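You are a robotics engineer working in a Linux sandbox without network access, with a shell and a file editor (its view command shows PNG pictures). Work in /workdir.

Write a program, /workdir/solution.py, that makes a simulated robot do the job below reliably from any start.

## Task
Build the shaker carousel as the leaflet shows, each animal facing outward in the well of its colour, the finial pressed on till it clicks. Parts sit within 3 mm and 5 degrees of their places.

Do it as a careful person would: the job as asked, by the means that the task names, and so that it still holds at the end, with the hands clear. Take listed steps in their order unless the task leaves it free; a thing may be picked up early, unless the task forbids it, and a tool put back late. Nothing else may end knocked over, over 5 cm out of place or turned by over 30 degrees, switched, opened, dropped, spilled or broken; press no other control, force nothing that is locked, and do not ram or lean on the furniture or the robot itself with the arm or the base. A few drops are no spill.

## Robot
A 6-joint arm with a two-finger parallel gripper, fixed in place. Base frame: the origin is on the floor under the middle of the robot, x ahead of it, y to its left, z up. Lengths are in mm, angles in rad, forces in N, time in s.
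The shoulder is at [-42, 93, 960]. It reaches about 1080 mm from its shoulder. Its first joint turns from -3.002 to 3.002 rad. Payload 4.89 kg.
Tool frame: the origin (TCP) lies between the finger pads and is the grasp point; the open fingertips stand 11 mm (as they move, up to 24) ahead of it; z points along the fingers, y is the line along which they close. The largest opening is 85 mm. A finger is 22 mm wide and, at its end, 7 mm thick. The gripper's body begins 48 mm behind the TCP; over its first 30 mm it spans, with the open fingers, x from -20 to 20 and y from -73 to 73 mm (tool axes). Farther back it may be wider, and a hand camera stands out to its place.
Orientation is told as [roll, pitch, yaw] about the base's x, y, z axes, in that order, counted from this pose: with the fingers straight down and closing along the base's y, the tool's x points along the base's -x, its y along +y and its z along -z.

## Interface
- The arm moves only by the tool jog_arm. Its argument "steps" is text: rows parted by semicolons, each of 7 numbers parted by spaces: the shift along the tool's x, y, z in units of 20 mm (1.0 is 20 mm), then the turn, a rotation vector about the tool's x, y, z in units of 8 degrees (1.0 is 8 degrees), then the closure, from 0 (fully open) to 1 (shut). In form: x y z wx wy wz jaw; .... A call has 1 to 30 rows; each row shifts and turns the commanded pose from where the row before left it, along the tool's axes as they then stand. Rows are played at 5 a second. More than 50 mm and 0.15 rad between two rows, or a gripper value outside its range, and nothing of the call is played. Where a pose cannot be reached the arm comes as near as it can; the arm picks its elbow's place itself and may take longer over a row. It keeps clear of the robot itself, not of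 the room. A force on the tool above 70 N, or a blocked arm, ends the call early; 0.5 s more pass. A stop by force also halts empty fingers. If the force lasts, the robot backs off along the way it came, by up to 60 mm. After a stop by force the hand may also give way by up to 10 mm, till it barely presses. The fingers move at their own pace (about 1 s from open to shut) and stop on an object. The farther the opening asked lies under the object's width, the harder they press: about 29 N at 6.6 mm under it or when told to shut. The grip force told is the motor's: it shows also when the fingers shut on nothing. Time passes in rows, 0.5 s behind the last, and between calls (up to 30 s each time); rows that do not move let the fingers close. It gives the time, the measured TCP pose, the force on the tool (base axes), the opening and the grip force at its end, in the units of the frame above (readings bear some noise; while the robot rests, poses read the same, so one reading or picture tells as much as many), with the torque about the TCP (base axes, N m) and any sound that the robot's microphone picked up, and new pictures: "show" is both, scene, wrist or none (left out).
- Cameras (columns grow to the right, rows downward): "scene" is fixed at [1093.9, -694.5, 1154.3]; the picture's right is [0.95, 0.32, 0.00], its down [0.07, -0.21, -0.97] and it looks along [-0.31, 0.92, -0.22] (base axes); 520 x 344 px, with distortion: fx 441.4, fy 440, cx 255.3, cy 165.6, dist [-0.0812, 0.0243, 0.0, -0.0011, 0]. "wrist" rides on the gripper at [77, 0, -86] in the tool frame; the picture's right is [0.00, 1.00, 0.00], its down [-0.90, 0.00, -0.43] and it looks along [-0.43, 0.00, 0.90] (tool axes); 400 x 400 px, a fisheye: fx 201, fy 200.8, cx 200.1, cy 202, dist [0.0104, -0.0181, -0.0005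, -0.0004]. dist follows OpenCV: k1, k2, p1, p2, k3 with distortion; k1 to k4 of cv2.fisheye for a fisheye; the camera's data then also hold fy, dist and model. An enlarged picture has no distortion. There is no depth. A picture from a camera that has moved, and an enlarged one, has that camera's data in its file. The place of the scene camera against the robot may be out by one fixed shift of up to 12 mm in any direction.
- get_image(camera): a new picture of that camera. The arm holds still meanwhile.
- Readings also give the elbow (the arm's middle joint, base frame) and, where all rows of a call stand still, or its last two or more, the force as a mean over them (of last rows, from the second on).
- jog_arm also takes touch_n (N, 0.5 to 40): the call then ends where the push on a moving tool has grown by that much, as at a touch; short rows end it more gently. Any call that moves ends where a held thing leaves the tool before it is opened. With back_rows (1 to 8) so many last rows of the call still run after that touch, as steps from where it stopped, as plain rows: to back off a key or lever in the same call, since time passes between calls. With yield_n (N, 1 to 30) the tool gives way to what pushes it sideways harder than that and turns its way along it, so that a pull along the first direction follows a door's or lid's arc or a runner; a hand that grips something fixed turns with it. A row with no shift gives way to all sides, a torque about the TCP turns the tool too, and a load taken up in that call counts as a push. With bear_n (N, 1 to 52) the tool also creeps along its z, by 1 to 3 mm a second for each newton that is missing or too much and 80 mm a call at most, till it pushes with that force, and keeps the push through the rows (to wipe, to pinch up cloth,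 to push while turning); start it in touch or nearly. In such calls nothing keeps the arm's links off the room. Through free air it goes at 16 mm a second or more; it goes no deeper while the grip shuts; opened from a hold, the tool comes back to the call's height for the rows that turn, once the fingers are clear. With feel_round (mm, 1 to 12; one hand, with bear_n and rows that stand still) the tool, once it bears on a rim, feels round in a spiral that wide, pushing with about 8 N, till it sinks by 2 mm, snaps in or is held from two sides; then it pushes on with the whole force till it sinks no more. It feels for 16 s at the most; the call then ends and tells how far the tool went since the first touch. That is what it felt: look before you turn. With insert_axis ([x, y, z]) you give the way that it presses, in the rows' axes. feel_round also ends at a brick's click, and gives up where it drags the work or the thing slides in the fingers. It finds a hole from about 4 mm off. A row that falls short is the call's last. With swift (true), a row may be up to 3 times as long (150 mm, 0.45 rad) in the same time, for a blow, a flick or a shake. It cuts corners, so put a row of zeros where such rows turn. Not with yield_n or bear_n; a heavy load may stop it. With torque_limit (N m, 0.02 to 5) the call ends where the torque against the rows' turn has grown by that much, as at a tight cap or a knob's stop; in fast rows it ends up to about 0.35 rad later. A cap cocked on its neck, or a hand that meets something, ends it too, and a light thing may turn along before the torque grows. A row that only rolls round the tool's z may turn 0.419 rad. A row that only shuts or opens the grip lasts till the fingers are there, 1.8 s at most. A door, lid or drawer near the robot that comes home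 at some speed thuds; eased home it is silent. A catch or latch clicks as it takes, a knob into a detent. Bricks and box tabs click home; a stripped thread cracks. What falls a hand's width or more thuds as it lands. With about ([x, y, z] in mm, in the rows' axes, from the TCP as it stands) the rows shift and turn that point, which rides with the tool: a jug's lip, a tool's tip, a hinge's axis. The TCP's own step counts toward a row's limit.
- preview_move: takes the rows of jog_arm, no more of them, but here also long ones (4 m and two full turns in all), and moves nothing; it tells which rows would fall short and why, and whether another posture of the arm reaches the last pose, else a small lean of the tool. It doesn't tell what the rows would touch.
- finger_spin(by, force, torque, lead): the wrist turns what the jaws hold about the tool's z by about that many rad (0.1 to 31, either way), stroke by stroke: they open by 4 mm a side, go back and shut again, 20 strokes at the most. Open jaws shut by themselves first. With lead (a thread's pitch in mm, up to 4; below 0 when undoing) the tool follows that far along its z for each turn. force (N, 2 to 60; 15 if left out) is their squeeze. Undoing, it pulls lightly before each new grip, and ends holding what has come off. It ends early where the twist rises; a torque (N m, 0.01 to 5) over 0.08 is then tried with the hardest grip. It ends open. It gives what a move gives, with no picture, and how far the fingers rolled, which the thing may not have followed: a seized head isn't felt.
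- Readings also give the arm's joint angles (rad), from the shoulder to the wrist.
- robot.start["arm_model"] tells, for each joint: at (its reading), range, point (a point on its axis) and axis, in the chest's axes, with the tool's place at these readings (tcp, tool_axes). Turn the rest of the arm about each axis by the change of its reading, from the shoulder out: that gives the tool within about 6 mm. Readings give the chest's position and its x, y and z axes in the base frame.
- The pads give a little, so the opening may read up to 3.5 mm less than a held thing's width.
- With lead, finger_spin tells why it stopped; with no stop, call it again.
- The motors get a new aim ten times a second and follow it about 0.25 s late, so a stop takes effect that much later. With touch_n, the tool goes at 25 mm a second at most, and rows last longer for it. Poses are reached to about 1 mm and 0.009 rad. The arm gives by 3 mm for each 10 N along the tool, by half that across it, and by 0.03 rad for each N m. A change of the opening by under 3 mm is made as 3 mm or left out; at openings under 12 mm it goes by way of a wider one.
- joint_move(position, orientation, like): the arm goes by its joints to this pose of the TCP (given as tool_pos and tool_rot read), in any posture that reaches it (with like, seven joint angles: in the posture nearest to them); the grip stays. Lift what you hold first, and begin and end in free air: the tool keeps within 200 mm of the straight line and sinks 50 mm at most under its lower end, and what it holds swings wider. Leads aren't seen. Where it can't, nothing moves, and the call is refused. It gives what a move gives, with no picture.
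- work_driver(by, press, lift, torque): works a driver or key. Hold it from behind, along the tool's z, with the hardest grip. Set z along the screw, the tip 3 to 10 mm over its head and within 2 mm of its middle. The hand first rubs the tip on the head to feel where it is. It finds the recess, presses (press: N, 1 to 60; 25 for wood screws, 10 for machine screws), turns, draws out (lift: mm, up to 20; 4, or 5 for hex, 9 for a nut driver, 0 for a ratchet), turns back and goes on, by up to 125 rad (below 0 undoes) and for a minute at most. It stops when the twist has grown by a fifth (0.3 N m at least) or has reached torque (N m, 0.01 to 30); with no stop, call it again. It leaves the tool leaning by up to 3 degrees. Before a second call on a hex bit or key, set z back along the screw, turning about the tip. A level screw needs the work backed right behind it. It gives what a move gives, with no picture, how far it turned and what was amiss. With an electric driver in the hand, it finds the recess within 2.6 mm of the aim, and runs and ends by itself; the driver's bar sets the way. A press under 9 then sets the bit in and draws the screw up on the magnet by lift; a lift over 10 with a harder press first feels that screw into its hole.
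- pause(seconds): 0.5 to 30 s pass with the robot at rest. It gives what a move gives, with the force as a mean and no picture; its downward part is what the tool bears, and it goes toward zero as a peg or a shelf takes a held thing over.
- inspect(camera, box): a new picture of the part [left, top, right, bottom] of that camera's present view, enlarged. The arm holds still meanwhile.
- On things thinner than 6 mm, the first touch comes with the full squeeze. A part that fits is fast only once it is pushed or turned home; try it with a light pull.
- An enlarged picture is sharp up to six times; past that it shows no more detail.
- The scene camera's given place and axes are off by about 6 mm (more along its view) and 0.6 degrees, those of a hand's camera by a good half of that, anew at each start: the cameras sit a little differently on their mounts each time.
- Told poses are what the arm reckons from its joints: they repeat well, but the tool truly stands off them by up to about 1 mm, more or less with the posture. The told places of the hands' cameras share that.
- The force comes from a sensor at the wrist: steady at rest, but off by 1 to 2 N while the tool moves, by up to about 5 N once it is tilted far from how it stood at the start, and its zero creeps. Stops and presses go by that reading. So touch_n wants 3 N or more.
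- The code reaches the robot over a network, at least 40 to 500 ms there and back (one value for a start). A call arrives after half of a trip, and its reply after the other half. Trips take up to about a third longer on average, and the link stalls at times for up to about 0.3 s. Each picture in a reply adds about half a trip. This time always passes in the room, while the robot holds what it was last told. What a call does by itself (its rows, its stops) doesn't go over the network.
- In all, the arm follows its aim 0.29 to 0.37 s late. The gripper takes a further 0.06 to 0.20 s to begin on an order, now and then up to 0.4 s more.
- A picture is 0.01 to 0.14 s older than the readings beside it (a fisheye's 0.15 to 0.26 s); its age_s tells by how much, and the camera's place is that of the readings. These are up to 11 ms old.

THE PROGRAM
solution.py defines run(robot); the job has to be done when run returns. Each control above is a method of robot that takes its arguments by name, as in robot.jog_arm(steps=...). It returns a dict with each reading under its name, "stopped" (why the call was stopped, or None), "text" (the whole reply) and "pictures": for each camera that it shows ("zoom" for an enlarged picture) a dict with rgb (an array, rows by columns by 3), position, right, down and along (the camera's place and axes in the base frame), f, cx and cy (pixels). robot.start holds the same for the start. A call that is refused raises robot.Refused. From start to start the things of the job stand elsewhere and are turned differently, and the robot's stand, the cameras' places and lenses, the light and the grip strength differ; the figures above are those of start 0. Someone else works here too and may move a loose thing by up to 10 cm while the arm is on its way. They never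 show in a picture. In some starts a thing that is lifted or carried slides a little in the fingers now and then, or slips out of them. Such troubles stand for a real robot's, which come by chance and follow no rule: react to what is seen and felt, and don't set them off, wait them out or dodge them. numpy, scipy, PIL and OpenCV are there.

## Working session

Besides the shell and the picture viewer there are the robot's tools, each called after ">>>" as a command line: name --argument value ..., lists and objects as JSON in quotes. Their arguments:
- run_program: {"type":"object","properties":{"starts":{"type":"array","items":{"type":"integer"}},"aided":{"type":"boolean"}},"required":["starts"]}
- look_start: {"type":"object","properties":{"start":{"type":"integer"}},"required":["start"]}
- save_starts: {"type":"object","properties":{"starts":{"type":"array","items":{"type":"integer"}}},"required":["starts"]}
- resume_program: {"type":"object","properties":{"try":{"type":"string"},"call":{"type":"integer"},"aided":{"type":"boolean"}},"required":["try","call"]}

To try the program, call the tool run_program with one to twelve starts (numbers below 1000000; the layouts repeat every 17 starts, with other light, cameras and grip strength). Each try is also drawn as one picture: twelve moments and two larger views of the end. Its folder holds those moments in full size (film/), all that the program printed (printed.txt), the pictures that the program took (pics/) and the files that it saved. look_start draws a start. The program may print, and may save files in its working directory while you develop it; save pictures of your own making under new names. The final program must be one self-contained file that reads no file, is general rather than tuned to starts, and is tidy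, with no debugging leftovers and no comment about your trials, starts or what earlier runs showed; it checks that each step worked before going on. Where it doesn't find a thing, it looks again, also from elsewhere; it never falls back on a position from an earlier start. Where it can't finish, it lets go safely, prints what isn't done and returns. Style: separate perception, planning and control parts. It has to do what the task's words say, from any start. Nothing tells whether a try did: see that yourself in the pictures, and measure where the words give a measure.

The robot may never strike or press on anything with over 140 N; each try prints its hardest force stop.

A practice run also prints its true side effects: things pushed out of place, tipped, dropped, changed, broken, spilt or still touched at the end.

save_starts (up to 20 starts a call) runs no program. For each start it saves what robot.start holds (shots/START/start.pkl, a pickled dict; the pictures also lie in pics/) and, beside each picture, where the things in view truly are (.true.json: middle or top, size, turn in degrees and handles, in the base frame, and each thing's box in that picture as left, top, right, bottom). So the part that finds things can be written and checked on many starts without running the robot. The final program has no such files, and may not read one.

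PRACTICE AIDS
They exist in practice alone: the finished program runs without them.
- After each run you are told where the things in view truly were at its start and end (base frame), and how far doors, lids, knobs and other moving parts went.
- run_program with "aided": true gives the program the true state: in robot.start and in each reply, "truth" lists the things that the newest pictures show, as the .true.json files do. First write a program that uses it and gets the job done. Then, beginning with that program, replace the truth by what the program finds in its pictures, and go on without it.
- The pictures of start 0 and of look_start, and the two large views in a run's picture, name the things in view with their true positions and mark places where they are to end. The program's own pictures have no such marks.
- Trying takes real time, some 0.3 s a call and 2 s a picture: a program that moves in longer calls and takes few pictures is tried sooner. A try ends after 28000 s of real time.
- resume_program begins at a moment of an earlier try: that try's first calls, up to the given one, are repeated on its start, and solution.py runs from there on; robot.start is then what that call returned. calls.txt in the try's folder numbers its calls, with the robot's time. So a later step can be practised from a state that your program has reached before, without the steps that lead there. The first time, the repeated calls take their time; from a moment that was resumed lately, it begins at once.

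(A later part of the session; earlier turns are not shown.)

```bash
cd /workdir; cat dev/p3c_bench.py
```

```text
# ======================================================================================================
# Perception: which part is where
# ======================================================================================================

def colour_gap(colour, paint):
    """How unlike a colour is to a paint, both as shares of the table's colour; up to about 2 is alike."""
    seen, known = hue(150 * np.array([colour, paint]))
    shade = np.log(np.mean(colour) / np.mean(paint)) / 0.2
    return np.hypot(norm((seen - known) / ([0.08, 0.035] + 0.12 * np.abs(known))), shade)


def misfit(blob, part):
    """How unlike a blob of the chart is to a part."""
    wider, taller = blob.radius - 3 - norm(part.shape.skin[0]), blob.height - 18 - part.shape.height
    return colour_gap(blob.colour, part.colour) + min(np.hypot(wider / 4, taller / 20), 2.5)


def lying_poses(part, position, rolls, headings):
    """Poses of a part that lies on its side with its middle over a position."""
    shape, poses = part.shape, []
    centre = shape.skin.mean(0)
    for roll in np.arange(rolls) * 2 * np.pi / rolls:
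        choices = [turn([0, np.pi / 2 + pitch, 0]) @ turn(roll * UP) for pitch in np.linspace(-0.5, 0.5, 41)]
        axes = min(choices, key=lambda axes: ((centre - shape.skin) @ axes[2]).max())
        origin = -axes @ shape.middle * [1, 1, 0] - UP * (shape.skin @ axes[2]).min()
        poses += [standing(position, yaw) @ frame(origin, axes) for yaw in np.arange(headings) * 2 * np.pi / headings]
    return poses


def place_of(part, pose):
    """The point under a part's middle, on the level on which it rests."""
    return np.append(apply(pose, part.shape.middle)[:2], apply(pose, part.shape.sole)[:, 2].min())


def standing_poses(part, position):
    count = {0: 1, 1: 24}.get(part.folds, 8)
    return [standing(position, 2 * np.pi / max(part.folds, 1) * index / count) for index in range(count)]


def perched_poses(part, position):
    """Poses of a part that stands with one side on something low, as on a well's rim."""
    return [turned_about(pose, position + 18 * heading(side), 0.17 * heading(side + np.pi / 2))
            for pose, side in product(standing_poses(part, position), np.arange(6) * np.pi / 3)]


def propped_poses(part, position):
    """Poses of a disc that has fallen on other things."""
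    radius, turns = part.shape.radius, standing_poses(part, position)
    return [raised(pose, height) for pose, height in product(turns, (35, 70))] + [
        raised(turned_about(pose, position, tilt * heading(side)), radius * np.sin(tilt))
        for pose, tilt, side in product(turns[::2], (0.15, 0.3, 0.5, 0.75), np.arange(10) * np.pi / 5)]


def is_upright(pose):
    return tilt_of(pose) < 0.3


USUAL_TABLE_HEIGHT = 740.0              # a first guess; the foot shows the true height


class Bench:
    """What is known of the table and of the things on it."""

    def __init__(self, height):
        self.height, self.hue, self.chart = height, None, None
        self.poses = {}                 # of every part that has been found, and is not in the hand
        self.views = {}                 # the close look on which a loose part's pose rests
        self.last_seen = {}             # where a part was before it went missing
        self.built = []
        self.strangers = np.zeros((0, 3))

    def screens(self, *but):
        return [(part.shape, pose) for part, pose in self.poses.items() if part not in but]

    def points(self, parts):
        return np.vstack([np.zeros((0, 3))] + [apply(self.poses[part], part.shape.skin) for part in parts])

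    def obstacles(self, *but):
        return np.vstack([self.strangers, self.points(part for part in self.poses if part not in but)])

    def ground(self, part):
        """The level on which a loose part rests."""
        level = place_of(part, self.poses[part])[2]
        return level if level > self.height + 4 else self.height

    def stands_on_table(self, pose):
        return is_upright(pose) and pose[2, 3] < self.height + 2

    def slack(self, pose):
        """How a loose thing may differ from a guess of its pose."""
        return STANDS if self.stands_on_table(pose) else FALLEN

    def forget(self, part):
        if part in self.poses:
            self.last_seen[part] = self.poses.pop(part)[:3, 3]
        self.views.pop(part, None)
        self.built = [other for other in self.built if other is not part]

    def loose(self):
        return [part for part in self.poses if part not in self.built]

    def is_astray(self, part):
        """Whether a loose part rests on the carousel, but not in its seat."""
        place = self.poses[part][:3, 3]
        seated = part.carrier in self.built and norm(place - self.seat(part)[:3, 3]) < 8
        return (not seated and self.ground(part) > self.height
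                and norm((place_of(part, self.poses[part]) - self.poses[FOOT][:3, 3])[:2]) < LARGE_TRAY.shape.radius)

    def over(self, part):
        """The other parts that a part would meet on its way straight up."""
        own = self.points([part])
        footprint = cKDTree(own[:, :2])

        def overhangs(points):
            distances, nearest = footprint.query(points[:, :2], distance_upper_bound=1.5)
            return np.sum(points[distances < 1.5, 2] > own[nearest[distances < 1.5], 2] + 12) > 3

        return [other for other in self.poses if other not in (part, FOOT) and (other.is_animal or other.is_disc)
                and overhangs(self.points([other]))]

    def missing(self):
        return [part for part in STEPS if part not in self.poses]

    def gone(self):
        """The loose parts in whose places the chart shows bare table."""
        def is_gone(part):
            middle = apply(self.poses[part], part.shape.middle)
            radius = norm(part.shape.skin[0]) - 4 if is_upright(self.poses[part]) else 6
            return self.chart.bare[self.chart.within(middle, radius)].mean() > 0.15

        return list(filter(is_gone, self.loose()))

    def riders(self, part):
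        """The built parts that rest on a part, directly or not."""
        return [rider for other in self.built if other.carrier is part for rider in [other, *self.riders(other)]]

    def stances(self, part):
        """How a part of the stack may stand: level or, as the small tray may under a one-sided load, tipped."""
        upright = standing(self.poses[FOOT][:3, 3] + part.storey * UP, yaw_of(self.poses[part]))
        load = sum((rider.seat[:3, 3] for rider in self.built if rider.carrier is part), np.zeros(3))
        axis = np.cross(UP, upright[:3, :3] @ load)
        if part is SMALL_TRAY and norm(axis) > 30:
            return [upright, turned_about(upright, apply(upright, -17 * UP), 0.06 * unit(axis))]
        return [upright]

    def update(self, part, pose):
        """A part of the stack has been measured anew: its axis is the carousel's, and what it bears goes with it."""
        if tilt_of(pose) < 0.03:
            shift = (pose[:3, 3] - self.poses[FOOT][:3, 3]) * [1, 1, 0]
            self.poses.update({other: shifted(self.poses[other], shift) for other in self.built})
        motion = pose @ inverse(self.poses[part])
        for other in [part, *self.riders(part)]:
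            self.poses[other] = motion @ self.poses[other]

    def seat(self, part):
        """Where a part belongs. Both trays and the canopy are turned alike, as on the leaflet."""
        pose = self.poses[part.carrier] @ part.seat
        if part in (SMALL_TRAY, CANOPY):
            pose = pose @ standing((0, 0, 0), yaw_of(self.poses[LARGE_TRAY]) - yaw_of(pose))
        return pose

    def draw_chart(self, views):
        carousel = [(part.shape, self.poses[part]) for part in self.built if len(self.built) > 1]
        self.chart = Chart([Sight(view, self.hue, self.height, carousel) for view in views], self.height)

    def hue_gaps(self, hues, paint):
        """How unlike these hues are to a paint's; up to about 2 is alike."""
        known = hue(150 * np.array(paint))
        return norm((hues - self.hue - known) / ([0.14, 0.06] + 0.3 * np.abs(known)))

    def hue_gap(self, view, points, paint):
        return self.hue_gaps(np.median(hue(view.colours(points)), 0), paint)

    def wears_its_colour(self, part, pose, view):
        """Whether the part's own colour is seen where it is thought to be."""
        points = apply(pose, part.shape.skin)
        points = points[view.shows(points, [(part.shape, raised(pose, -0.5)), *self.screens(part)])]
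        return len(points) > 10 and (part.is_disc or self.hue_gap(view, points, part.colour) < 2.5)

    def turn_by_colour(self, part, pose, view):
        """Of the turns in which a disc's edges look the same, the one that its colours show."""
        def mismatch(turned):
            places = apply(turned, [place for place, _ in part.spots])
            seen = view.shows(places, self.screens(part, *self.riders(part)))
            gaps = [min(self.hue_gap(view, place + 3 * circle(6) @ np.eye(3)[:2], paint), 5)
                    for place, (_, paint) in zip(places, part.spots)]
            return np.sum(seen * gaps)

        return min((pose @ standing((0, 0, 0), 2 * np.pi * index / part.folds) for index in range(part.folds)),
                   key=mismatch) if part.spots else pose

    def find_disc(self, part, slack=STANDS):
        """The pose of a disc that best fits a round patch of the chart, or None."""
        fits = []
        for place, radius in self.chart.peaks(self.unexplained(6, DECKS), 50):
            if abs(radius - part.shape.radius) < 30:
                rim = place + part.shape.radius * circle(24) @ np.eye(3)[:2]
                view = max((sight.view for sight in self.chart.sights),
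                           key=lambda view: view.shows(rim).sum() - norm(view.eye - place) / 100)
                fit = search(part.shape, standing_poses(part, place), view, reach=30, slack=slack, tries=3)
                if fit.support > SEEN:
                    fit.pose[2, 3] = self.height
                    fits.append(Fit(self.turn_by_colour(part, fit.pose, view), fit.support))
        return best_of(fits).pose if fits else None

    def unexplained(self, margin, parts=PARTS):
        """The taken cells of the chart that none of these parts is known to account for."""
        cells, points = self.chart.taken.copy(), self.points(part for part in parts if part in self.poses)
        if len(points):
            cells[cells] = cKDTree(points[:, :2]).query(self.chart.places[cells][:, :2])[0] > margin
        return cells

    def disc_leads(self, part):
        """Poses near which a disc may be, the likeliest first."""
        found = self.find_disc(part)
        leads = [] if found is None else [found]
        if part in self.last_seen:
            patches = self.chart.peaks(self.unexplained(6, DECKS), 0.45 * part.shape.radius)
            leads += [standing(place) for place, _ in patches if norm((place - self.last_seen[part])[:2]) < 250]
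        return leads + ([self.seat(part)] if part.carrier in self.built else [])

    def small_blobs(self):
        cells = self.unexplained(6)
        cells &= ~ndimage.binary_dilation(ndimage.binary_opening(cells, iterations=22), iterations=8)
        return [self.chart.blob(*peak) for peak in self.chart.peaks(cells, 7)]

    def traces(self, part, disc):
        """Places on a disc where the chart's pictures show a part's colour in place of the disc's, and how clearly."""
        pose, steps = self.poses[disc], np.arange(-disc.shape.radius, disc.shape.radius, 5)
        grid = np.dstack(np.meshgrid(steps, steps, [DECKS[disc]]))
        places = apply(pose, grid)
        points = places.reshape(-1, 3) + min(part.shape.height / 2, 14) * UP
        alike, seen = np.zeros((2, len(points)))
        for view in (sight.view for sight in self.chart.sights):
            shown, hues = view.shows(points, self.screens()), hue(view.colours(points))
            behind, gaps = view.at_height(view.project(points), places[0, 0, 2]), self.hue_gaps(hues, part.colour)
            novel = gaps < self.hue_gaps(hues, disc.colour)
            for spot, paint in disc.spots:
                novel &= (norm(behind - apply(pose, spot)) > 30) | (self.hue_gaps(hues, paint) > gaps + 1)
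            alike, seen = alike + shown * novel * np.exp(-gaps ** 2 / 4), seen + shown
        scores = ndimage.gaussian_filter((alike / (seen + 1)).reshape(grid.shape[:2]), 1.2)
        peaks = (scores == ndimage.maximum_filter(scores, 9)) & (scores > 0.15) & (norm(grid) < disc.shape.radius)
        return zip(places[peaks], scores[peaks])

    def leads(self, parts):
        """Places where small parts may be, each with how badly it fits them: the chart's blobs and, for a part
        that has gone missing, the traces on discs and its own seat."""
        leads = [(blob.position, {part: misfit(blob, part) for part in parts}) for blob in self.small_blobs()]
        for part in filter(self.last_seen.__contains__, parts):
            for disc in filter(self.poses.__contains__, DECKS):
                leads += [(place, {part: 6.5 - 6 * score}) for place, score in self.traces(part, disc)]
            if part.carrier in self.built:
                leads.append((self.seat(part)[:3, 3], {part: 5.0}))
        return leads

    def guess_places(self, refuted, linkage):
        """Puts missing parts on record where they are likeliest to be, for a close look to bear out.
        Refuted lists each part and place that has proved wrong."""
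        def is_open(part, place):
            return linkage.radius(place) < 1100 and all(norm(place - at) > 20 for other, at in refuted if other is part)

        def cost(part, place, misfits):
            distance = norm((place - self.last_seen.get(part, place))[:2])
            return min(misfits.get(part, 9) + np.clip(distance / 100 - 1, 0, 3), 9) if is_open(part, place) else 9

        for disc in [part for part in self.missing() if part.is_disc]:
            pose = next((pose for pose in self.disc_leads(disc) if is_open(disc, pose[:3, 3])), None)
            if pose is not None:
                self.poses[disc] = pose
        parts = [part for part in self.missing() if not part.is_disc]
        leads = self.leads(parts) if parts else []
        costs = np.reshape([cost(part, *lead) for part, lead in product(parts, leads)], (len(parts), len(leads)))
        for row, column in zip(*linear_sum_assignment(costs)):
            if costs[row, column] < 9:
                self.poses[parts[row]] = standing(leads[column][0])

    def mark_strangers(self):
        """Whatever else stands on the table becomes an obstacle, as tall as it may be."""
        cells = ndimage.binary_opening(self.unexplained(16), iterations=5)
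        places = self.chart.places[::4, ::4][cells[::4, ::4]]
        tops = self.chart.tops(places, 280)
        self.strangers = np.vstack([places[tops >= z] + z * UP for z in range(0, 280, 10)])

    def shows_intruder(self, view, place):
        """Whether a picture shows something on the table, close to a place, that is not on record."""
        cells = self.chart.within(place, 95) & ndimage.binary_erosion(self.chart.table, iterations=8)
        places = self.chart.places[cells]
        unknown = Sight(view, self.hue, self.height, self.screens()).at(places)[1] > 0
        if len(self.strangers):
            unknown &= cKDTree(unit(self.strangers - view.eye)).query(unit(places - view.eye))[0] > 0.06
        cells[cells] = unknown
        return ndimage.binary_erosion(cells, iterations=6).any()

    def grounded(self, part, pose, view):
        """One picture tells little of distance: moves a pose along the line of sight till it rests on the table."""
        gap, ray = self.height - place_of(part, pose)[2], apply(pose, part.shape.middle) - view.eye
        return shifted(pose, ray * gap / ray[2]) if abs(gap) < 6 and not is_upright(pose) else pose

    def identify(self, part, place, view):
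        """The fit of a loose part near a place, standing or fallen, from a close look; or None."""
        screens, guesses = self.screens(part), standing_poses(part, place)
        fit = search(part.shape, guesses, view, screens, 18, self.slack(guesses[0]))
        if part.is_disc and fit.support < CLEARLY_SEEN:
            fit = best_of([fit, search(part.shape, propped_poses(part, place), view, screens, 35, PROPPED, 10)])
        elif fit.support < CLEARLY_SEEN or part is FINIAL:
            guesses = lying_poses(part, place, 10 if part.is_animal else 1, 20 if part.is_animal else 36)
            guesses += perched_poses(part, place) if place[2] > self.height + 4 else []
            fallen = search(part.shape, guesses, view, screens, 15 + part.shape.height / 4, FALLEN, 10)
            rolled = [refine(part.shape, pose, [view], screens, FALLEN, (3, 2, 1.5, 1, 0.8, 0.6, 0.6))
                      for pose in spun(fallen.pose, *np.arange(24) * np.pi / 12) if part.is_animal]
            fit = best_of([fit, fallen, *rolled])
        if fit.support > SEEN and self.wears_its_colour(part, fit.pose, view):
            return Fit(self.turn_by_colour(part, self.grounded(part, fit.pose, view), view), fit.support)
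        return None

    def cross_check(self, part, pose, views, ground):
        """The fit, not below the ground, on which two close looks agree; or None."""
        screens = self.screens(part)
        fit = refine(part.shape, pose, views, screens, self.slack(pose) * [1, 1, 2, 1, 1, 1],
                     (5, 4, 3, 2, 1.5, 1, 0.8, 0.6, 0.6))
        agreed = fit.support > SEEN and all(self.wears_its_colour(part, fit.pose, view) for view in views)
        return fit if agreed and place_of(part, fit.pose)[2] > ground - 6 else None
```

```bash
cd /workdir; cat dev/p4_planning.py dev/p5_control.py
```

```text
# ======================================================================================================
# Planning
# ======================================================================================================

@dataclass
class Load:
    part: Part
    pose: np.ndarray                    # in the tool frame
    opening: int                        # of the fingers when they took it
    taken_at: np.ndarray                # the tool's pose then, from the point of the table under the part
    support: float = 0.5                # how well its outline fitted when it was last measured

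    @property
    def is_secure(self):
        """Whether the pads still reach the part's grip."""
        nearest = apply(self.pose, np.outer(self.part.grip[:2], UP))[:, 2].min()
        return nearest < fingertip(self.part.grip[2])


@dataclass
class Transfer:
    grasp: np.ndarray                   # the tool's pose in the part's frame
    opening: int                        # of the fingers on the way in and out


@dataclass
class Target:
    """Where a part may be put: poses, each with a cost."""
    goals: list
    base: Part = None                   # what it will stand on, if not the table
    steepest: float = np.pi             # how far the hand may lean from the part's axis


def grasp_on(part, pose, direction, lean, ground):
    """The tool's pose in a part's frame that lays the pads on its grip, or None where the ground is in the way."""
    low, high, width = part.grip
    sine, tip = abs(np.sin(lean)), fingertip(width)
    aside, back = np.clip(15 * lean, -5, 5), 10 * sine
    axes = tool_axes(direction, lean)
    height = low + back * np.cos(lean) + (PAD_WIDTH / 2 - abs(aside)) * sine
    grasp = frame(height * UP - axes @ [aside, 0, tip - back], axes)
    corners = apply(pose @ grasp, [[side * PAD_WIDTH / 2, 0, tip] for side in (1, -1)])
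    grasp = shifted(grasp, max(ground + 2 - corners[:, 2].min(), 0) * pose[2, :3])
    return grasp if apply(inverse(grasp), (high - 1) * UP)[2] < tip - 4 else None


def pinch_at(point, width, yaw, lean, ground):
    """The tool's pose that takes a low point between the pads, or None where the ground is in the way."""
    aside, axes = np.clip(15 * lean, -5, 5), tool_axes(yaw, lean)
    depth = (point[2] - ground - 2 - (PAD_WIDTH / 2 - abs(aside)) * abs(np.sin(lean))) / np.cos(lean)
    return frame(point - axes @ [aside, 0, fingertip(width) - min(depth, 15)], axes) if depth > 3 else None


def retreat(tool):
    """Poses that lead back along the fingers, as from under a rim, and then up."""
    return [shifted(tool, rise * UP - back * tool[:3, 2])
            for back, rise in ((12, 0), (25, 0), (40, 0), (40, 35), (40, 70), (40, 110))]


class Planner:
    """Finds viewpoints, grasps and routes on which hand, arm and load keep clear of everything known."""

    FAR = 30.0                          # clearances beyond this are not told apart
    CRUISE = 125.0                      # over the table: above any loose part, even one that has been moved
    SHOVE = 60.0                        # how far a part is pushed out of a tight place
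    LEANS = np.array([0, 0.17, 0.35, 0.52, 0.7, 0.87, 1.0, 1.13, 1.3, 1.57])

    def __init__(self, linkage, bench):
        self.linkage, self.bench = linkage, bench
        self.failures = []              # tool poses at which a grasp has failed

    def clearances(self, tool, opening, points, load=None):
        """How far the robot and its load stay from the points, and how far from the table."""
        joints = self.linkage.solve(tool).joints
        bodies = [hand(opening), CAMERA]
        lowest = min(apply(tool, body.skin)[:, 2].min() for body in bodies)
        if load:
            lowest = min(lowest, apply(tool @ load.pose, load.part.shape.skin[::3])[:, 2].min())
        arm_lowest = joints[:, 2].min() - self.linkage.THICKNESS
        gap, tall = self.FAR, points[points[:, 2] > arm_lowest - self.FAR]
        for start, end in zip(joints, joints[1:]):
            share = np.clip((tall - start) @ (end - start) / norm(end - start) ** 2, 0, 1)
            gap = (norm(tall - start - share[:, None] * (end - start)) - self.linkage.THICKNESS).min(initial=gap)
        local = apply(inverse(tool), points[points[:, 2] > lowest - self.FAR])
        near = local[(np.abs(local[:, 1]) < 90 + self.FAR) & (np.abs(local[:, 0] - 20) < 80 + self.FAR)]
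        for box in (box for body in bodies for box in body.solids):
            gap = box.distance(near).min(initial=gap)
        if load:
            local, shape = apply(inverse(load.pose), local), load.part.shape
            beside, beyond = norm(local[:, :2]) - shape.radius, np.abs(local[:, 2] - shape.middle[2]) - shape.middle[2]
            gap = np.maximum(beside, beyond).min(initial=gap)
        return gap, min(lowest, arm_lowest) - self.bench.height

    def is_clear(self, tool, opening, points, load=None):
        """Whether there is room to travel through this pose."""
        gap, height = self.clearances(tool, opening, points, load)
        return gap > 18 and height > self.CRUISE

    def is_free(self, tool, opening, points, load=None):
        return self.linkage.reaches(tool, 2.0) and self.is_clear(tool, opening, points, load)

    def aloft(self, pose, height):
        """The pose raised to a height, and drawn in as far as the arm's reach needs."""
        pose = raised(pose, max(height - pose[2, 3], 0))
        inward = -heading(self.linkage.bearing(pose[:3, 3]))
        choices = (shifted(pose, step * inward) for step in range(0, 200, 8))
        return next((choice for choice in choices if self.linkage.solve(choice).span < 808), pose)

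    def route(self, start, goal, opening, load=None):
        """Legs from start to goal: up, across as low as is safe, and down. None if there is no way."""
        points = self.bench.obstacles()
        for height in np.arange(min(start[2, 3], goal[2, 3]), self.bench.height + 520, 20):
            ends = self.aloft(start, height), self.aloft(goal, height)
            path = [self.aloft(pose, 0) for pose in self.linkage.sweep(*ends)]
            if (all(self.linkage.reaches(pose, 0.2) for pose in path)
                    and all(self.is_clear(pose, opening, points, load) for pose in path[1:])):
                return [path[:1], path[1:], [goal]]
        return None

    def viewpoint(self, part, margin, tool, mount, opening, load=None, unlike=None):
        """A tool pose near the present one for a slanting, open view of a part, from another side than unlike."""
        shape, pose, screens = part.shape, self.bench.poses[part], self.bench.screens(part)
        middle, points = apply(pose, shape.middle), self.bench.obstacles()
        bearing, roll = self.linkage.bearing(middle), self.linkage.solve(tool).roll
        candidates = []
        for yaw, lean, slant, farther in product(np.linspace(-2.8, 2.8, 13), (0, 0.25, 0.5, 0.75),
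                                                 (0.4, -0.2, -0.4) if load else (0.4,), (0, 50, 110, 180)):
            axes = tool_axes(bearing + yaw, lean)
            ray = axes @ [-np.sin(slant), 0, np.cos(slant)]
            eye = middle - (190 + 0.7 * (shape.reach + margin) + farther) * ray
            cost = 0.1 * abs(yaw + roll) + 2 * abs(lean + slant - 0.68) + farther / 150
            if unlike is not None:
                cost += 3 * max(ray @ unit(middle - unlike) - 0.7, 0) / 0.3
            candidates.append((cost, frame(eye - axes @ mount[:3, 3], axes), eye))
        best, best_cost = None, np.inf
        for cost, candidate, eye in sorted(candidates, key=lambda entry: entry[0]):
            if cost >= best_cost:
                break
            if self.is_free(candidate, opening, points, load):
                outline = apply(pose, shape.outline(apply(inverse(pose), eye))[0])[::2]
                blinds = [(hand(opening), candidate)] + ([(load.part.shape, candidate @ load.pose)] if load else [])
                beside = unit(outline - eye) @ (candidate @ mount)[:3, 2] < np.cos(0.95)
                cost += 8 * np.mean(beside | hidden(outline, eye, blinds + screens))
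                if cost < best_cost:
                    best, best_cost = candidate, cost
        return best

    def crowding(self, tool, opening, firm, others, rise):
        """The cost of going straight down to a tool pose: infinite where the hand would touch something."""
        if not (self.linkage.reaches(tool) and self.linkage.reaches(raised(tool, rise))):
            return np.inf
        if any(min(self.clearances(raised(tool, step), opening, firm)) < 1 for step in (0, 10, 22, 40)):
            return np.inf
        gap = min(self.clearances(raised(tool, step), opening, others)[0] for step in (0, 20, 45))
        return np.inf if gap < 3 else max(12 - gap, 0) ** 2 / 25

    def floor(self, part):
        """The level above which the fingertips stay at a part: on a tray, that of the wells' rims."""
        ground = self.bench.ground(part)
        lies_on_disc = ground > self.bench.height and not is_upright(self.bench.poses[part])
        return ground + lies_on_disc * (WELL_RIM - WELL_FLOOR)

    def grasps(self, part):
        """Grasps by which a part can be held upright: cost, tool pose in the part's frame, and width."""
        pose, ground, found = self.bench.poses[part], self.floor(part), []
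        for direction, lean in product(np.arange(48) * np.pi / 24, np.union1d(self.LEANS, -self.LEANS)):
            axes = pose[:3, :3] @ tool_axes(direction, lean)
            slant = np.arccos(np.clip(-axes[2, 2], -1, 1))
            if abs(axes[2, 1]) < 0.07 + (tilt_of(pose) if is_upright(pose) else 0) and slant < 1.6:
                grasp = grasp_on(part, pose, direction, lean, ground)
                if grasp is not None and self.linkage.reaches(pose @ grasp):
                    cost = 2 * abs(lean) + 2 * slant + 0.1 * abs(self.linkage.solve(pose @ grasp).roll)
                    if part.is_animal:
                        cost += 4 * abs(np.sin(direction)) + 0.3 * (1 + np.cos(direction))
                    found.append((cost, grasp, part.grip[2]))
        return found

    def pinches(self, part):
        """Grasps of a lying part, across it or from end to end, that only serve to lay it elsewhere."""
        pose, ground, found = self.bench.poses[part], self.floor(part), []
        heights = [np.mean(part.grip[:2])] + ([32, 12] if part in (THICK_COLUMN, THIN_COLUMN) else [])
        holds = [(rank, height, part.grip[2], 0) for rank, height in enumerate(heights)]
        holds += [(3, part.shape.middle[2], part.shape.height, np.pi / 2)]
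        leans = np.union1d(self.LEANS[:-2], -self.LEANS[:-2])
        for (cost, height, width, yaw), flip, lean in product(holds, (0, np.pi), leans):
            tool = pinch_at(apply(pose, height * UP), width, azimuth(pose[:3, 2]) + yaw + flip, lean, ground)
            if tool is not None and width < FULL_OPENING - 11 and self.linkage.reaches(tool):
                cost += 2 * abs(lean) + 0.1 * abs(self.linkage.solve(tool).roll)
                found.append((cost, inverse(pose) @ tool, width))
        return found

    def surroundings(self, part, base):
        """Points that the hand may come very close to, and points that it keeps clear of."""
        firm = [other for other in self.bench.poses if other is base or other.is_disc and other is not part]
        return self.bench.points(firm), self.bench.obstacles(part, *firm)

    def best_goal(self, part, transfer, target, roll, limit=np.inf):
        """The best of a target's goals for a grasp and the wrist's present roll, with its cost, if below the limit."""
        options, best = [], None
        for cost, goal in target.goals:
            posture = self.linkage.solve(goal @ transfer.grasp)
            if posture.room > 1 and abs(posture.roll) < 2.9:
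                options.append((cost + 0.1 * abs(posture.roll - roll) + 0.3 * abs(posture.bend - np.pi / 2), goal))
        around = self.surroundings(part, target.base) if options else None
        for cost, goal in sorted(options, key=lambda entry: entry[0]):
            if cost >= limit:
                break
            cost += self.crowding(goal @ transfer.grasp, transfer.opening, *around, part.lead_in + 30)
            if cost < limit:
                best, limit = goal, cost
        return best, limit

    def transfer(self, part, target):
        """The best way to take a part so that it can be put at the target, or None."""
        pose, best, best_cost = self.bench.poses[part], None, np.inf
        if self.bench.over(part):
            return None
        around = self.surroundings(part, None if is_upright(pose) else part)
        grasps = self.grasps(part) if all(is_upright(goal) for _, goal in target.goals) else self.pinches(part)
        for cost, grasp, width in sorted(grasps, key=lambda entry: entry[0]):
            if cost >= best_cost:
                break
            if -grasp[2, 2] < np.cos(target.steepest) or any(is_near(pose @ grasp, tool) for tool in self.failures):
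                continue
            extra, opening = min((self.crowding(pose @ grasp, opening, *around, 60) + extra, opening)
                                 for opening, extra in ((min(round(width + 16), 85), 0), (round(width + 9), 1)))
            if cost + extra < best_cost:
                transfer, roll = Transfer(grasp, opening), self.linkage.solve(pose @ grasp).roll
                goal, rest = self.best_goal(part, transfer, target, roll, best_cost - cost - extra)
                if goal is not None:
                    best, best_cost = transfer, cost + extra + rest
        return best

    def seat_of(self, part):
        turns = 1 if part.is_animal or part is SMALL_TRAY else 8 if part is CANOPY else 16
        goals = [(0, pose) for pose in spun(self.bench.seat(part), *np.arange(turns) * 2 * np.pi / turns)]
        return Target(goals, part.carrier, 0.55 if part.is_animal else 1.6 if part is FINIAL else 1.05)

    def room_gauge(self, part):
        """A function for how far points are, seen from above, from the carousel and from all else but a part."""
        others, axis = cKDTree(self.bench.obstacles(part)[:, :2]), self.bench.poses[FOOT][:2, 3]
        return lambda points: np.minimum(others.query(points[..., :2])[0],
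                                         norm(points[..., :2] - axis) - LARGE_TRAY.shape.radius)

    def parking_for(self, part, near, attitude=np.eye(4)):
        """Free places on the table, if possible well within reach, away from the carousel and close to a point.
        A part that has to lie there lies across the arm's reach, with room for a leaning hand beyond its top."""
        chart, room_at = self.bench.chart, self.room_gauge(part)
        radius, places = norm(apply(attitude, part.shape.skin)[:, :2]).max(), chart.places[::8, ::8].reshape(-1, 3)
        room, inland = room_at(places) - radius, chart.inland(places) - radius
        shortfalls = [18 - room, 30 - inland, (85 - room) / 15, (np.abs(self.linkage.radius(places) - 655) - 135) / 5]
        costs = norm((places - near)[:, :2]) / 200 + np.maximum(shortfalls, 0).sum(0)
        free = np.flatnonzero(np.minimum(room, inland) > (5 if part.is_disc else 15))
        goals = []
        for index, yaw in product(free[np.argsort(costs[free])[:120:4]], np.arange(12) * np.pi / 6):
            cost, goal = costs[index], standing(places[index], yaw) @ attitude
            if not is_upright(goal):
                cost += 2 * abs(goal[:3, 2] @ heading(self.linkage.bearing(places[index])))
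                cost += np.maximum(90 - room_at(apply(goal, np.outer([100, 180], UP))), 0).sum() / 20
            goals.append((cost, goal))
        return Target(goals)

    def shove(self, part):
        """For a part on the table that cannot be taken where it is: the tool's poses before and after the shut
        fingers have pushed it into the open, or closer. None if there is no such way."""
        bench, room_at = self.bench, self.room_gauge(part)
        own, place = bench.points([part]), place_of(part, bench.poses[part])
        others, everything = bench.obstacles(part), bench.obstacles()

        def merit(point):
            return min(room_at(point), bench.chart.inland(point) - 30, 70) - max(self.linkage.radius(point) - 800, 0)

        to_carousel, options = (bench.poses[FOOT][:3, 3] - place)[:2], []
        towards = azimuth(to_carousel) if norm(to_carousel) < 180 else self.linkage.bearing(place)
        for way in map(heading, np.arange(36) * np.pi / 18):
            gain = merit(place + self.SHOVE * way) - merit(place)
            if gain > 10 and bench.ground(part) == bench.height and not part.is_disc:
                options += [(lean - gain / 20, way, turn(lean * heading(towards + aside - np.pi / 2)) @ tool_axes(yaw))
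                            for lean, aside, yaw in product((0.1, 0.25, 0.5, 0.8, 1.05), (0, -0.8, 0.8),
                                                            towards + np.arange(8) * np.pi / 4)]
        for _, way, axes in sorted(options, key=lambda option: option[0]):
            tip = place - (((place - own) @ way).max() + 22) * way
            first = frame(tip - fingertip(0) * axes[:, 2] * [1, 1, 0] + (3 - (hand(0).skin @ axes[2]).min()) * UP, axes)
            push = [shifted(first, step * way) for step in np.linspace(0, self.SHOVE + 12, 7)]
            checks = [*product([first, *retreat(first)], [everything]), *product(push + retreat(push[-1]), [others])]
            if not any(is_near(first, tool) for tool in self.failures) and all(
                    self.linkage.reaches(tool) and min(self.clearances(tool, 0, near)) > 2 for tool, near in checks):
                return first, push[-1]
        return None

    def in_the_way(self, part):
        """The loose parts that have fallen on the carousel, stand where a part has to come down, or lie where it
        would box them in."""
        def intrudes(other):
            points = apply(inverse(self.bench.seat(part)), self.bench.points([other]))
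            if part is LARGE_TRAY and not is_upright(self.bench.poses[other]):
                return norm(points[:, :2]).min() < part.shape.radius + 65
            return np.any((norm(points[:, :2]) < part.shape.radius + 7) & (points[:, 2] > -7))

        return [other for other in self.bench.loose()
                if other is not part and (self.bench.is_astray(other) or intrudes(other))]

    def blockers(self, part):
        """The fewest shakers and loose parts that have to go so that a part can be taken; the nearest first."""
        bench, pose = self.bench, self.bench.poses[part]
        middle, over, choices = apply(pose, part.shape.middle), bench.over(part), []
        movable = {other: bench.points([other]) for other in bench.poses
                   if other is not part and (other.is_animal or other not in bench.built)
                   and norm(bench.poses[other][:3, 3] - middle) < 250}
        fixed, nothing = bench.obstacles(*movable), np.zeros((0, 3))
        grasps = self.grasps(part) + ([] if is_upright(pose) else self.pinches(part))
        for _, grasp, width in sorted(grasps, key=lambda entry: entry[0])[:150]:
            tool, opening = pose @ grasp, round(width + 9)
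            if set(over) <= set(movable) and self.crowding(tool, opening, fixed, nothing, 60) < np.inf:
                choices.append([other for other, points in movable.items()
                                if other in over or self.crowding(tool, opening, nothing, points, 60) == np.inf])
        fewest = min(filter(None, choices), key=len, default=[])
        return sorted(fewest, key=lambda other: norm(movable[other] - middle).min())


# ======================================================================================================
# Control
# ======================================================================================================

def pose_of(reading):
    return frame(reading["tool_pos"], Rotation.from_euler("xyz", reading["tool_rot"]).as_matrix() @ FINGERS_DOWN)


class Arm:
    """Moves the tool to poses of the base frame."""

    ROWS_PER_CALL = 30

    def __init__(self, robot):
        self.robot, self.reading = robot, robot.start
        self.aim, self.closure = self.pose, 0.0
        self.has_heard_click = False

    @property
    def pose(self):
        return pose_of(self.reading)

    @property
    def opening(self):
        return self.reading["grip_width"]

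    @property
    def is_holding(self):
        return self.closure == 1 and self.opening > 5

    def play(self, rows, **options):
        steps = "; ".join(" ".join(f"{value:.5f}" for value in (*row, self.closure)) for row in rows)
        self.reading = self.robot.jog_arm(steps=steps, **options)
        self.has_heard_click |= bool(re.search(r"heard:.*(snap|click)", self.reading["text"]))
        return not self.reading["stopped"]

    def follow(self, *legs, speed=200.0, rest=0, **options):
        """Goes along the legs, each a list of poses; tells whether it came to the end without being stopped.
        Rows are relative, so after rows of rest the reckoning starts afresh from the measured pose."""
        path = [self.aim]
        for leg in legs:
            path += self.timed([path[-1], *leg], speed)[len(path) == 1:]
        path += [path[-1]] * rest
        for begin in range(0, len(path) - 1, self.ROWS_PER_CALL):
            piece = path[begin:begin + self.ROWS_PER_CALL + 1]
            steps = [inverse(a) @ b for a, b in zip(piece, piece[1:])]
            rows = [[*step[:3, 3] / 20, *np.degrees(turn_vector(step[:3, :3])) / 8] for step in steps]
            if not self.play(rows, **options) or norm(self.pose[:3, 3] - piece[-1][:3, 3]) > 15:
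                self.aim = self.aim_after_stop(piece)
                return False
            self.aim = piece[-1]
        if rest:
            self.aim = self.pose
        return True

    def aim_after_stop(self, path):
        """After a touch the commanded pose stays on its path; after other stops it is the measured one."""
        if "row's line" not in (self.reading["stopped"] or ""):
            return self.pose
        place, choices = self.pose[:3, 3], []
        for first, last in zip(path, path[1:]):
            way = last[:3, 3] - first[:3, 3]
            choices.append(shifted(first, way * np.clip((place - first[:3, 3]) @ way / (way @ way + 1e-9), 0, 1)))
        return min(choices, key=lambda pose: norm(pose[:3, 3] - place))

    @staticmethod
    def timed(poses, speed):
        """The same path as one pose for each row."""
        turns = [turn_vector(a[:3, :3].T @ b[:3, :3]) for a, b in zip(poses, poses[1:])]
        shifts = np.diff([pose[:3, 3] for pose in poses], axis=0)
        rows = np.maximum(norm(shifts) / (speed / 5), norm(turns) / min(0.14, speed / 600)) + 1e-6
        ends, path = np.append(0, np.cumsum(rows)), []
        for time in np.linspace(0, ends[-1], int(ends[-1]) + 2):
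            leg = min(np.searchsorted(ends, time, "right"), len(rows)) - 1
            share = (time - ends[leg]) / rows[leg]
            path.append(frame(poses[leg][:3, 3] + share * shifts[leg], poses[leg][:3, :3] @ turn(share * turns[leg])))
        return path

    def feel_for_hole(self, width):
        """Bears straight down and feels round till what is held sinks in."""
        self.play(np.zeros((10, 6)), bear_n=8, feel_round=width, insert_axis=(-self.aim[2, :3]).tolist())
        self.aim = self.pose

    def set_opening(self, opening):
        self.closure = float(np.clip(1 - opening / FULL_OPENING, 0, 1))
        self.play(np.zeros((2, 6)))


class Eye:
    """Takes enlarged pictures with the hand's camera."""

    WIDE = [85, 50, 315, 240]

    def __init__(self, robot, arm):
        self.robot, self.arm = robot, arm
        self.fisheye = robot.start["pictures"]["wrist"]
        self.mount = Mount(inverse(arm.pose) @ camera_pose(self.fisheye))

    def picture(self, box):
        picture = self.robot.inspect(camera="wrist", box=[int(round(edge)) for edge in box])["pictures"]["zoom"]
        tool = frame(self.arm.pose[:3, 3], camera_pose(picture)[:3, :3] @ self.mount.told[:3, :3].T)
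        return View(picture, tool, self.mount, round(self.arm.opening))

    def wide(self):
        return self.picture(self.WIDE)

    def close_up(self, points, margin):
        """A picture of these points, with a margin round them."""
        seen = apply(inverse(self.arm.pose @ self.mount.pose), points)
        angle = np.minimum(np.arctan2(norm(seen[:, :2]), seen[:, 2]), 1.0)
        pixels = self.fisheye["f"] * angle[:, None] * unit(seen[:, :2]) + [self.fisheye["cx"], self.fisheye["cy"]]
        border = self.fisheye["f"] * margin / np.median(norm(seen))
        low, high = np.clip([pixels.min(0) - border, pixels.max(0) + border], [30, 5], [370, 275])
        middle, half = (low + high) / 2, np.clip((high - low) / 2, 20, 105)
        return self.picture([*np.maximum(middle - half, 0), *(middle + half)])


class Trouble(Exception):
    """A step has not gone as planned."""


class NoWay(Trouble):
    """The hand cannot get to where it is wanted."""


class Mishap(Trouble):
    """A fall or a knock, which may have upset what is built."""


class Pilot:
    """Takes the hand, and what it holds, along planned routes."""

    def __init__(self, arm, planner):
        self.arm, self.planner, self.load = arm, planner, None

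    def travel(self, goal):
        legs = self.planner.route(self.arm.aim, goal, round(self.arm.opening), self.load)
        if legs is None:
            raise NoWay("there is no free way")
        if not self.arm.follow(*legs, speed=130 if self.load else 200, rest=1):
            self.check_load()
            raise Mishap("the arm was stopped on its way")

    def check_load(self):
        """After a stop: do the fingers still close on the load?"""
        if self.load:
            self.arm.set_opening(0)
            if not self.arm.is_holding:
                part, self.load = self.load.part, None
                self.planner.bench.last_seen[part] = self.arm.pose[:3, 3]
                raise Mishap(f"the {part.name} has slipped out of the fingers")

    def carried(self):
        """The load as a screen, if there is one."""
        return [(self.load.part.shape, self.arm.pose @ self.load.pose)] if self.load else []
```

```bash
cd /workdir; cat dev/p6a_scout.py
```

```text
# ======================================================================================================
# The job: looking about
# ======================================================================================================

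class Scout:
    """Moves the camera about and keeps the record of the bench up to date."""

    SURVEY_HEIGHT = 340.0
    # Round the foot: the hand's yaw and lean, the camera's distance, and the slant of its sight in the hand.
    CALIBRATION_VIEWS = [(2.4, -0.1, 330, 0.45), (1.4, 0.45, 270, 0.35), (0, 0.5, 260, 0.35), (0, -0.3, 380, 0.45),
                         (0, 0, 250, 0.15), (-1.5, 0.45, 270, 0.35), (-2.6, -0.1, 330, 0.45)]

    def __init__(self, pilot, eye, scene):
        self.pilot, self.eye, self.arm = pilot, eye, pilot.arm
        self.planner, self.bench, self.linkage = pilot.planner, pilot.planner.bench, pilot.planner.linkage
        place, along = np.array(scene["position"]), np.array(scene["along"])
        self.bearing = self.linkage.bearing(place + along * (self.bench.height + 90 - place[2]) / along[2])
        self.sweeps = 0
        self.is_fresh = False           # whether the table was charted since the last part was put in

    def sweep(self):
        """Wide views along the table, both ways from where the scene camera looks, as far as the table goes.
        Each sweep looks from other places than the one before."""
        bench, views = self.bench, []
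        self.sweeps += 1
        for way, first in ((1, 0), (-1, 1)):
            for index in range(first, 9):
                bearing = self.bearing + 0.2 * way * index
                place = self.linkage.point(bearing, (820, 690)[(index + self.sweeps) % 2], bench.height)
                tool = frame(place + self.SURVEY_HEIGHT * UP, tool_axes(bearing - np.pi / 2))
                if not self.planner.is_free(tool, round(self.arm.opening), bench.obstacles()):
                    continue
                self.pilot.travel(tool)
                views.append(self.eye.wide())
                if bench.hue is None:
                    bench.hue = commonest_hue(views[0], place, 250)
                if index > 2 and Sight(views[-1], bench.hue, bench.height, []).labels[..., 0].mean() < 0.2:
                    break
        return views

    def begin(self):
        """Finds the foot, calibrates the camera on it, and finds the other parts."""
        bench = self.bench
        bench.forget(FOOT)
        self.arm.follow([self.planner.aloft(self.arm.aim, bench.height + self.SURVEY_HEIGHT)])
        views = self.sweep()
        bench.draw_chart(views)
        foot = bench.find_disc(FOOT, STANDS + [0, 0, 4, 0, 0, 0])
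        if foot is None:
            raise Trouble("the foot is not to be seen")
        bench.poses[FOOT] = foot
        bench.mark_strangers()
        fit = calibrate(self.eye.mount, self.circle_round(foot), foot)
        if fit.support < 0.4:
            self.eye.mount.pose = self.eye.mount.told
            raise Trouble("the views of the foot do not agree")
        bench.poses[FOOT], bench.built, bench.height = fit.pose, [FOOT], fit.pose[2, 3]
        self.take_stock(views)

    def circle_round(self, foot):
        middle, points, views = apply(foot, 20 * UP), self.bench.obstacles(), []
        for yaw, lean, distance, slant in self.CALIBRATION_VIEWS:
            axes = tool_axes(self.linkage.bearing(middle) + yaw, lean)
            back = axes @ [np.sin(slant), 0, -np.cos(slant)]
            choices = (frame(middle + (distance + farther) * back - axes @ self.eye.mount.told[:3, 3], axes)
                       for farther in (0, 30, 60, -30, -60))
            tool = next((tool for tool in choices if self.planner.is_free(tool, round(self.arm.opening), points)), None)
            if tool is not None:
                self.pilot.travel(tool)
                views.append(self.eye.close_up(apply(foot, FOOT.shape.skin), 15))
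        return views

    def take_stock(self, views):
        """Draws the chart anew and finds every loose part whose place is not known."""
        bench, refuted = self.bench, []
        bench.draw_chart(views)
        for part in bench.gone():
            bench.forget(part)
        for _ in range(6):
            bench.guess_places(refuted, self.linkage)
            bench.mark_strangers()
            unseen = [part for part in bench.loose() if part not in bench.views]
            for part in sorted(unseen, key=lambda part: self.linkage.bearing(bench.poses[part][:3, 3])):
                if not self.identify(part):
                    refuted.append((part, place_of(part, bench.poses.pop(part))))
        bench.mark_strangers()
        self.is_fresh = True

    def look_at(self, part, margin, unlike=None):
        """Goes to where a part is seen well, and takes its picture."""
        tool = self.planner.viewpoint(part, margin, self.arm.aim, self.eye.mount.pose, round(self.arm.opening),
                                      self.pilot.load, unlike)
        if tool is None:
            raise NoWay(f"the {part.name} cannot be looked at")
        self.pilot.travel(tool)
        return self.eye.close_up(self.bench.points([part]), margin)

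    def identify(self, part):
        """Takes a close look at a loose part whose place is known roughly; if need be, from a second side.
        Unless it is clearly seen to stand on the table, two looks have to agree."""
        bench, view, guess = self.bench, None, self.bench.poses[part]
        place = place_of(part, guess)
        for margin in (22, 60):
            try:
                view = self.look_at(part, margin, view and view.eye)
                fit = bench.identify(part, place, view)
                if fit and not (fit.support > CLEARLY_SEEN and bench.stands_on_table(fit.pose)):
                    bench.poses[part] = fit.pose
                    fit = bench.cross_check(part, fit.pose, [view, self.look_at(part, 22, view.eye)], place[2])
            except NoWay:
                fit = None
            if fit:
                bench.poses[part], bench.views[part] = fit.pose, view
                return True
            bench.poses[part] = guess
        return False

    def find_again(self, part, guess):
        """Finds a loose part that the hand has just moved, or else strikes it from the record."""
        self.bench.poses[part] = guess
        if not self.identify(part):
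            self.bench.forget(part)

    def confirm(self, part):
        """From above a loose part: is it still there, and nothing new beside it? Sharpens its pose."""
        bench, pose = self.bench, self.bench.poses[part]
        middle = apply(pose, part.shape.middle)
        view = self.eye.close_up(bench.points([part]), 12 if part.is_disc else 55)
        screens, slack = bench.screens(part), bench.slack(pose)
        fit = track(part.shape, [pose], [], view, screens, slack)
        fit.pose = bench.grounded(part, fit.pose, view)
        moved = norm(apply(fit.pose, part.shape.middle) - middle)
        if fit.support < SEEN or moved > 6:
            bench.forget(part)
            raise Trouble(f"the {part.name} is no longer where it was")
        if moved < 3 and part in bench.views:
            both = refine(part.shape, fit.pose, [view, bench.views[part]], screens, slack, (1.5, 1, 0.8, 0.6, 0.6))
            fit = both if both.support > SEEN else fit
        bench.poses[part] = fit.pose
        if not self.is_fresh and bench.shows_intruder(view, middle):
            raise Trouble(f"something has come close to the {part.name}")

    def track_load(self, pose, view):
        """The fit of the load close to a pose; it may have twisted between the pads."""
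        part = self.pilot.load.part
        fit = track(part.shape, [pose], [], view, (), IN_HAND)
        twisted = [refine(part.shape, guess, [view], (), IN_HAND)
                   for guess in spun(pose, -0.14, -0.07, 0.07, 0.14) if part.folds]
        return best_of([fit, *(other for other in twisted if other.support > fit.support + 0.03)])

    def holds_as_before(self, view):
        """Whether a picture shows the load just where it was last measured in the fingers."""
        load = self.pilot.load
        pose = view.tool @ load.pose
        least = max(self.track_load(pose, view).support - 0.05, 0.75 * load.support)
        return view.support(*view.outline(load.part.shape, pose)[1:]) > least

    def measure_load(self):
        """How the held part sits in the fingers: it may have slid down, or swung about the pads."""
        load = self.pilot.load
        view = self.eye.close_up(apply(self.arm.pose @ load.pose, load.part.shape.skin), 10)
        pose, pads = view.tool @ load.pose, apply(view.tool, 10 * UP)
        fit = self.track_load(pose, view)
        if fit.support < 0.85 * load.support:
            turned = spun(pose, -0.35, 0, 0.35) if load.part.is_animal else [fit.pose]
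            slid = [raised(turned_about(pose, pads, swing * view.tool[:3, 1]), -drop)
                    for pose, swing, drop in product(turned, np.linspace(-0.45, 0.45, 7), (0, 4, 8, 13, 19, 26))]
            found = search(load.part.shape, slid, view, (), 5, IN_HAND * [1, 1, 2, 1, 1, 1], 8)
            fit = best_of([fit, found, self.track_load(found.pose, view)])
        if fit.support < SEEN:
            raise Trouble(f"the {load.part.name} does not sit right in the fingers")
        load.pose, load.support = inverse(view.tool) @ fit.pose, fit.support
        if not load.is_secure:
            raise Trouble(f"the {load.part.name} has slid down in the fingers")

    def measure_built(self, part, view):
        """Measures a part of the stack anew; tells whether it was seen."""
        bench, stances = self.bench, self.bench.stances(part)
        turned = spun(stances[-1], -0.25, -0.12, 0.12, 0.25) if part in (LARGE_TRAY, SMALL_TRAY) else []
        fit = track(part.shape, stances, turned, view, bench.screens(part) + self.pilot.carried(), ON_CAROUSEL)
        if fit.support > SEEN:
            bench.update(part, fit.pose)
        return fit.support > SEEN

    def search_built(self, part, view, spread):
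        """Searches a picture for a disc of the stack, up to so far from its last place and turned any way."""
        bench, steps, kept = self.bench, np.arange(-spread, spread + 1, 40), dict(self.bench.poses)
        guesses = [pose for x, y in product(steps, steps) if np.hypot(x, y) <= spread
                   for pose in standing_poses(part, bench.stances(part)[0][:3, 3] + [x, y, 0])]
        fit = search(part.shape, guesses, view, self.pilot.carried(), 26, tries=6)
        bench.update(part, bench.turn_by_colour(part, fit.pose, view))
        if self.measure_built(part, view):
            return True
        bench.poses = kept
        return False

    def find_carousel(self):
        """Finds the carousel within a hand's length of where it was, and how its trays are turned now."""
        trays = [tray for tray in (LARGE_TRAY, SMALL_TRAY) if tray in self.bench.built]
        for part, spread in zip(trays or [FOOT], (120, 0)):
            view = None
            for margin in (20, 20 + spread, 20 + spread, 20 + spread):
                view = self.look_at(part, margin, view and view.eye)
                if self.measure_built(part, view) or self.search_built(part, view, spread):
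                    break
            else:
                raise Trouble(f"the {part.name} is not to be seen")

    def sits_right(self, part, view, degrees):
        """Whether a picture shows a built part in its seat and, if an animal, facing outward within so many degrees."""
        bench = self.bench
        if part.is_animal:
            self.measure_built(part.carrier, view)
        seat = bench.seat(part)
        likely = spun(seat, yaw_of(inverse(seat) @ bench.poses[part]))
        fit = track(part.shape, likely, [], view, bench.screens(part), ON_CAROUSEL)
        if fit.support < SEEN:
            return False
        bench.poses[part], off = fit.pose, inverse(seat) @ fit.pose
        return norm(off[:3, 3]) < 2.8 and not (part.is_animal and abs(np.degrees(yaw_of(off))) > degrees)

    def finds_seated(self, part, degrees):
        """Looks at a built part, from a second side if need be, to see whether it sits right."""
        view = self.look_at(part, 30)
        return self.sits_right(part, view, degrees) or self.sits_right(part, self.look_at(part, 30, view.eye), degrees)

    def review(self):
        """Looks the carousel over. A shaker that is out of its place no longer counts as built."""
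        self.find_carousel()
        for part in [*LOWER_SHAKERS, *UPPER_SHAKERS]:
            if part in self.bench.built and not self.finds_seated(part, 4.8):
                self.bench.built.remove(part)
```

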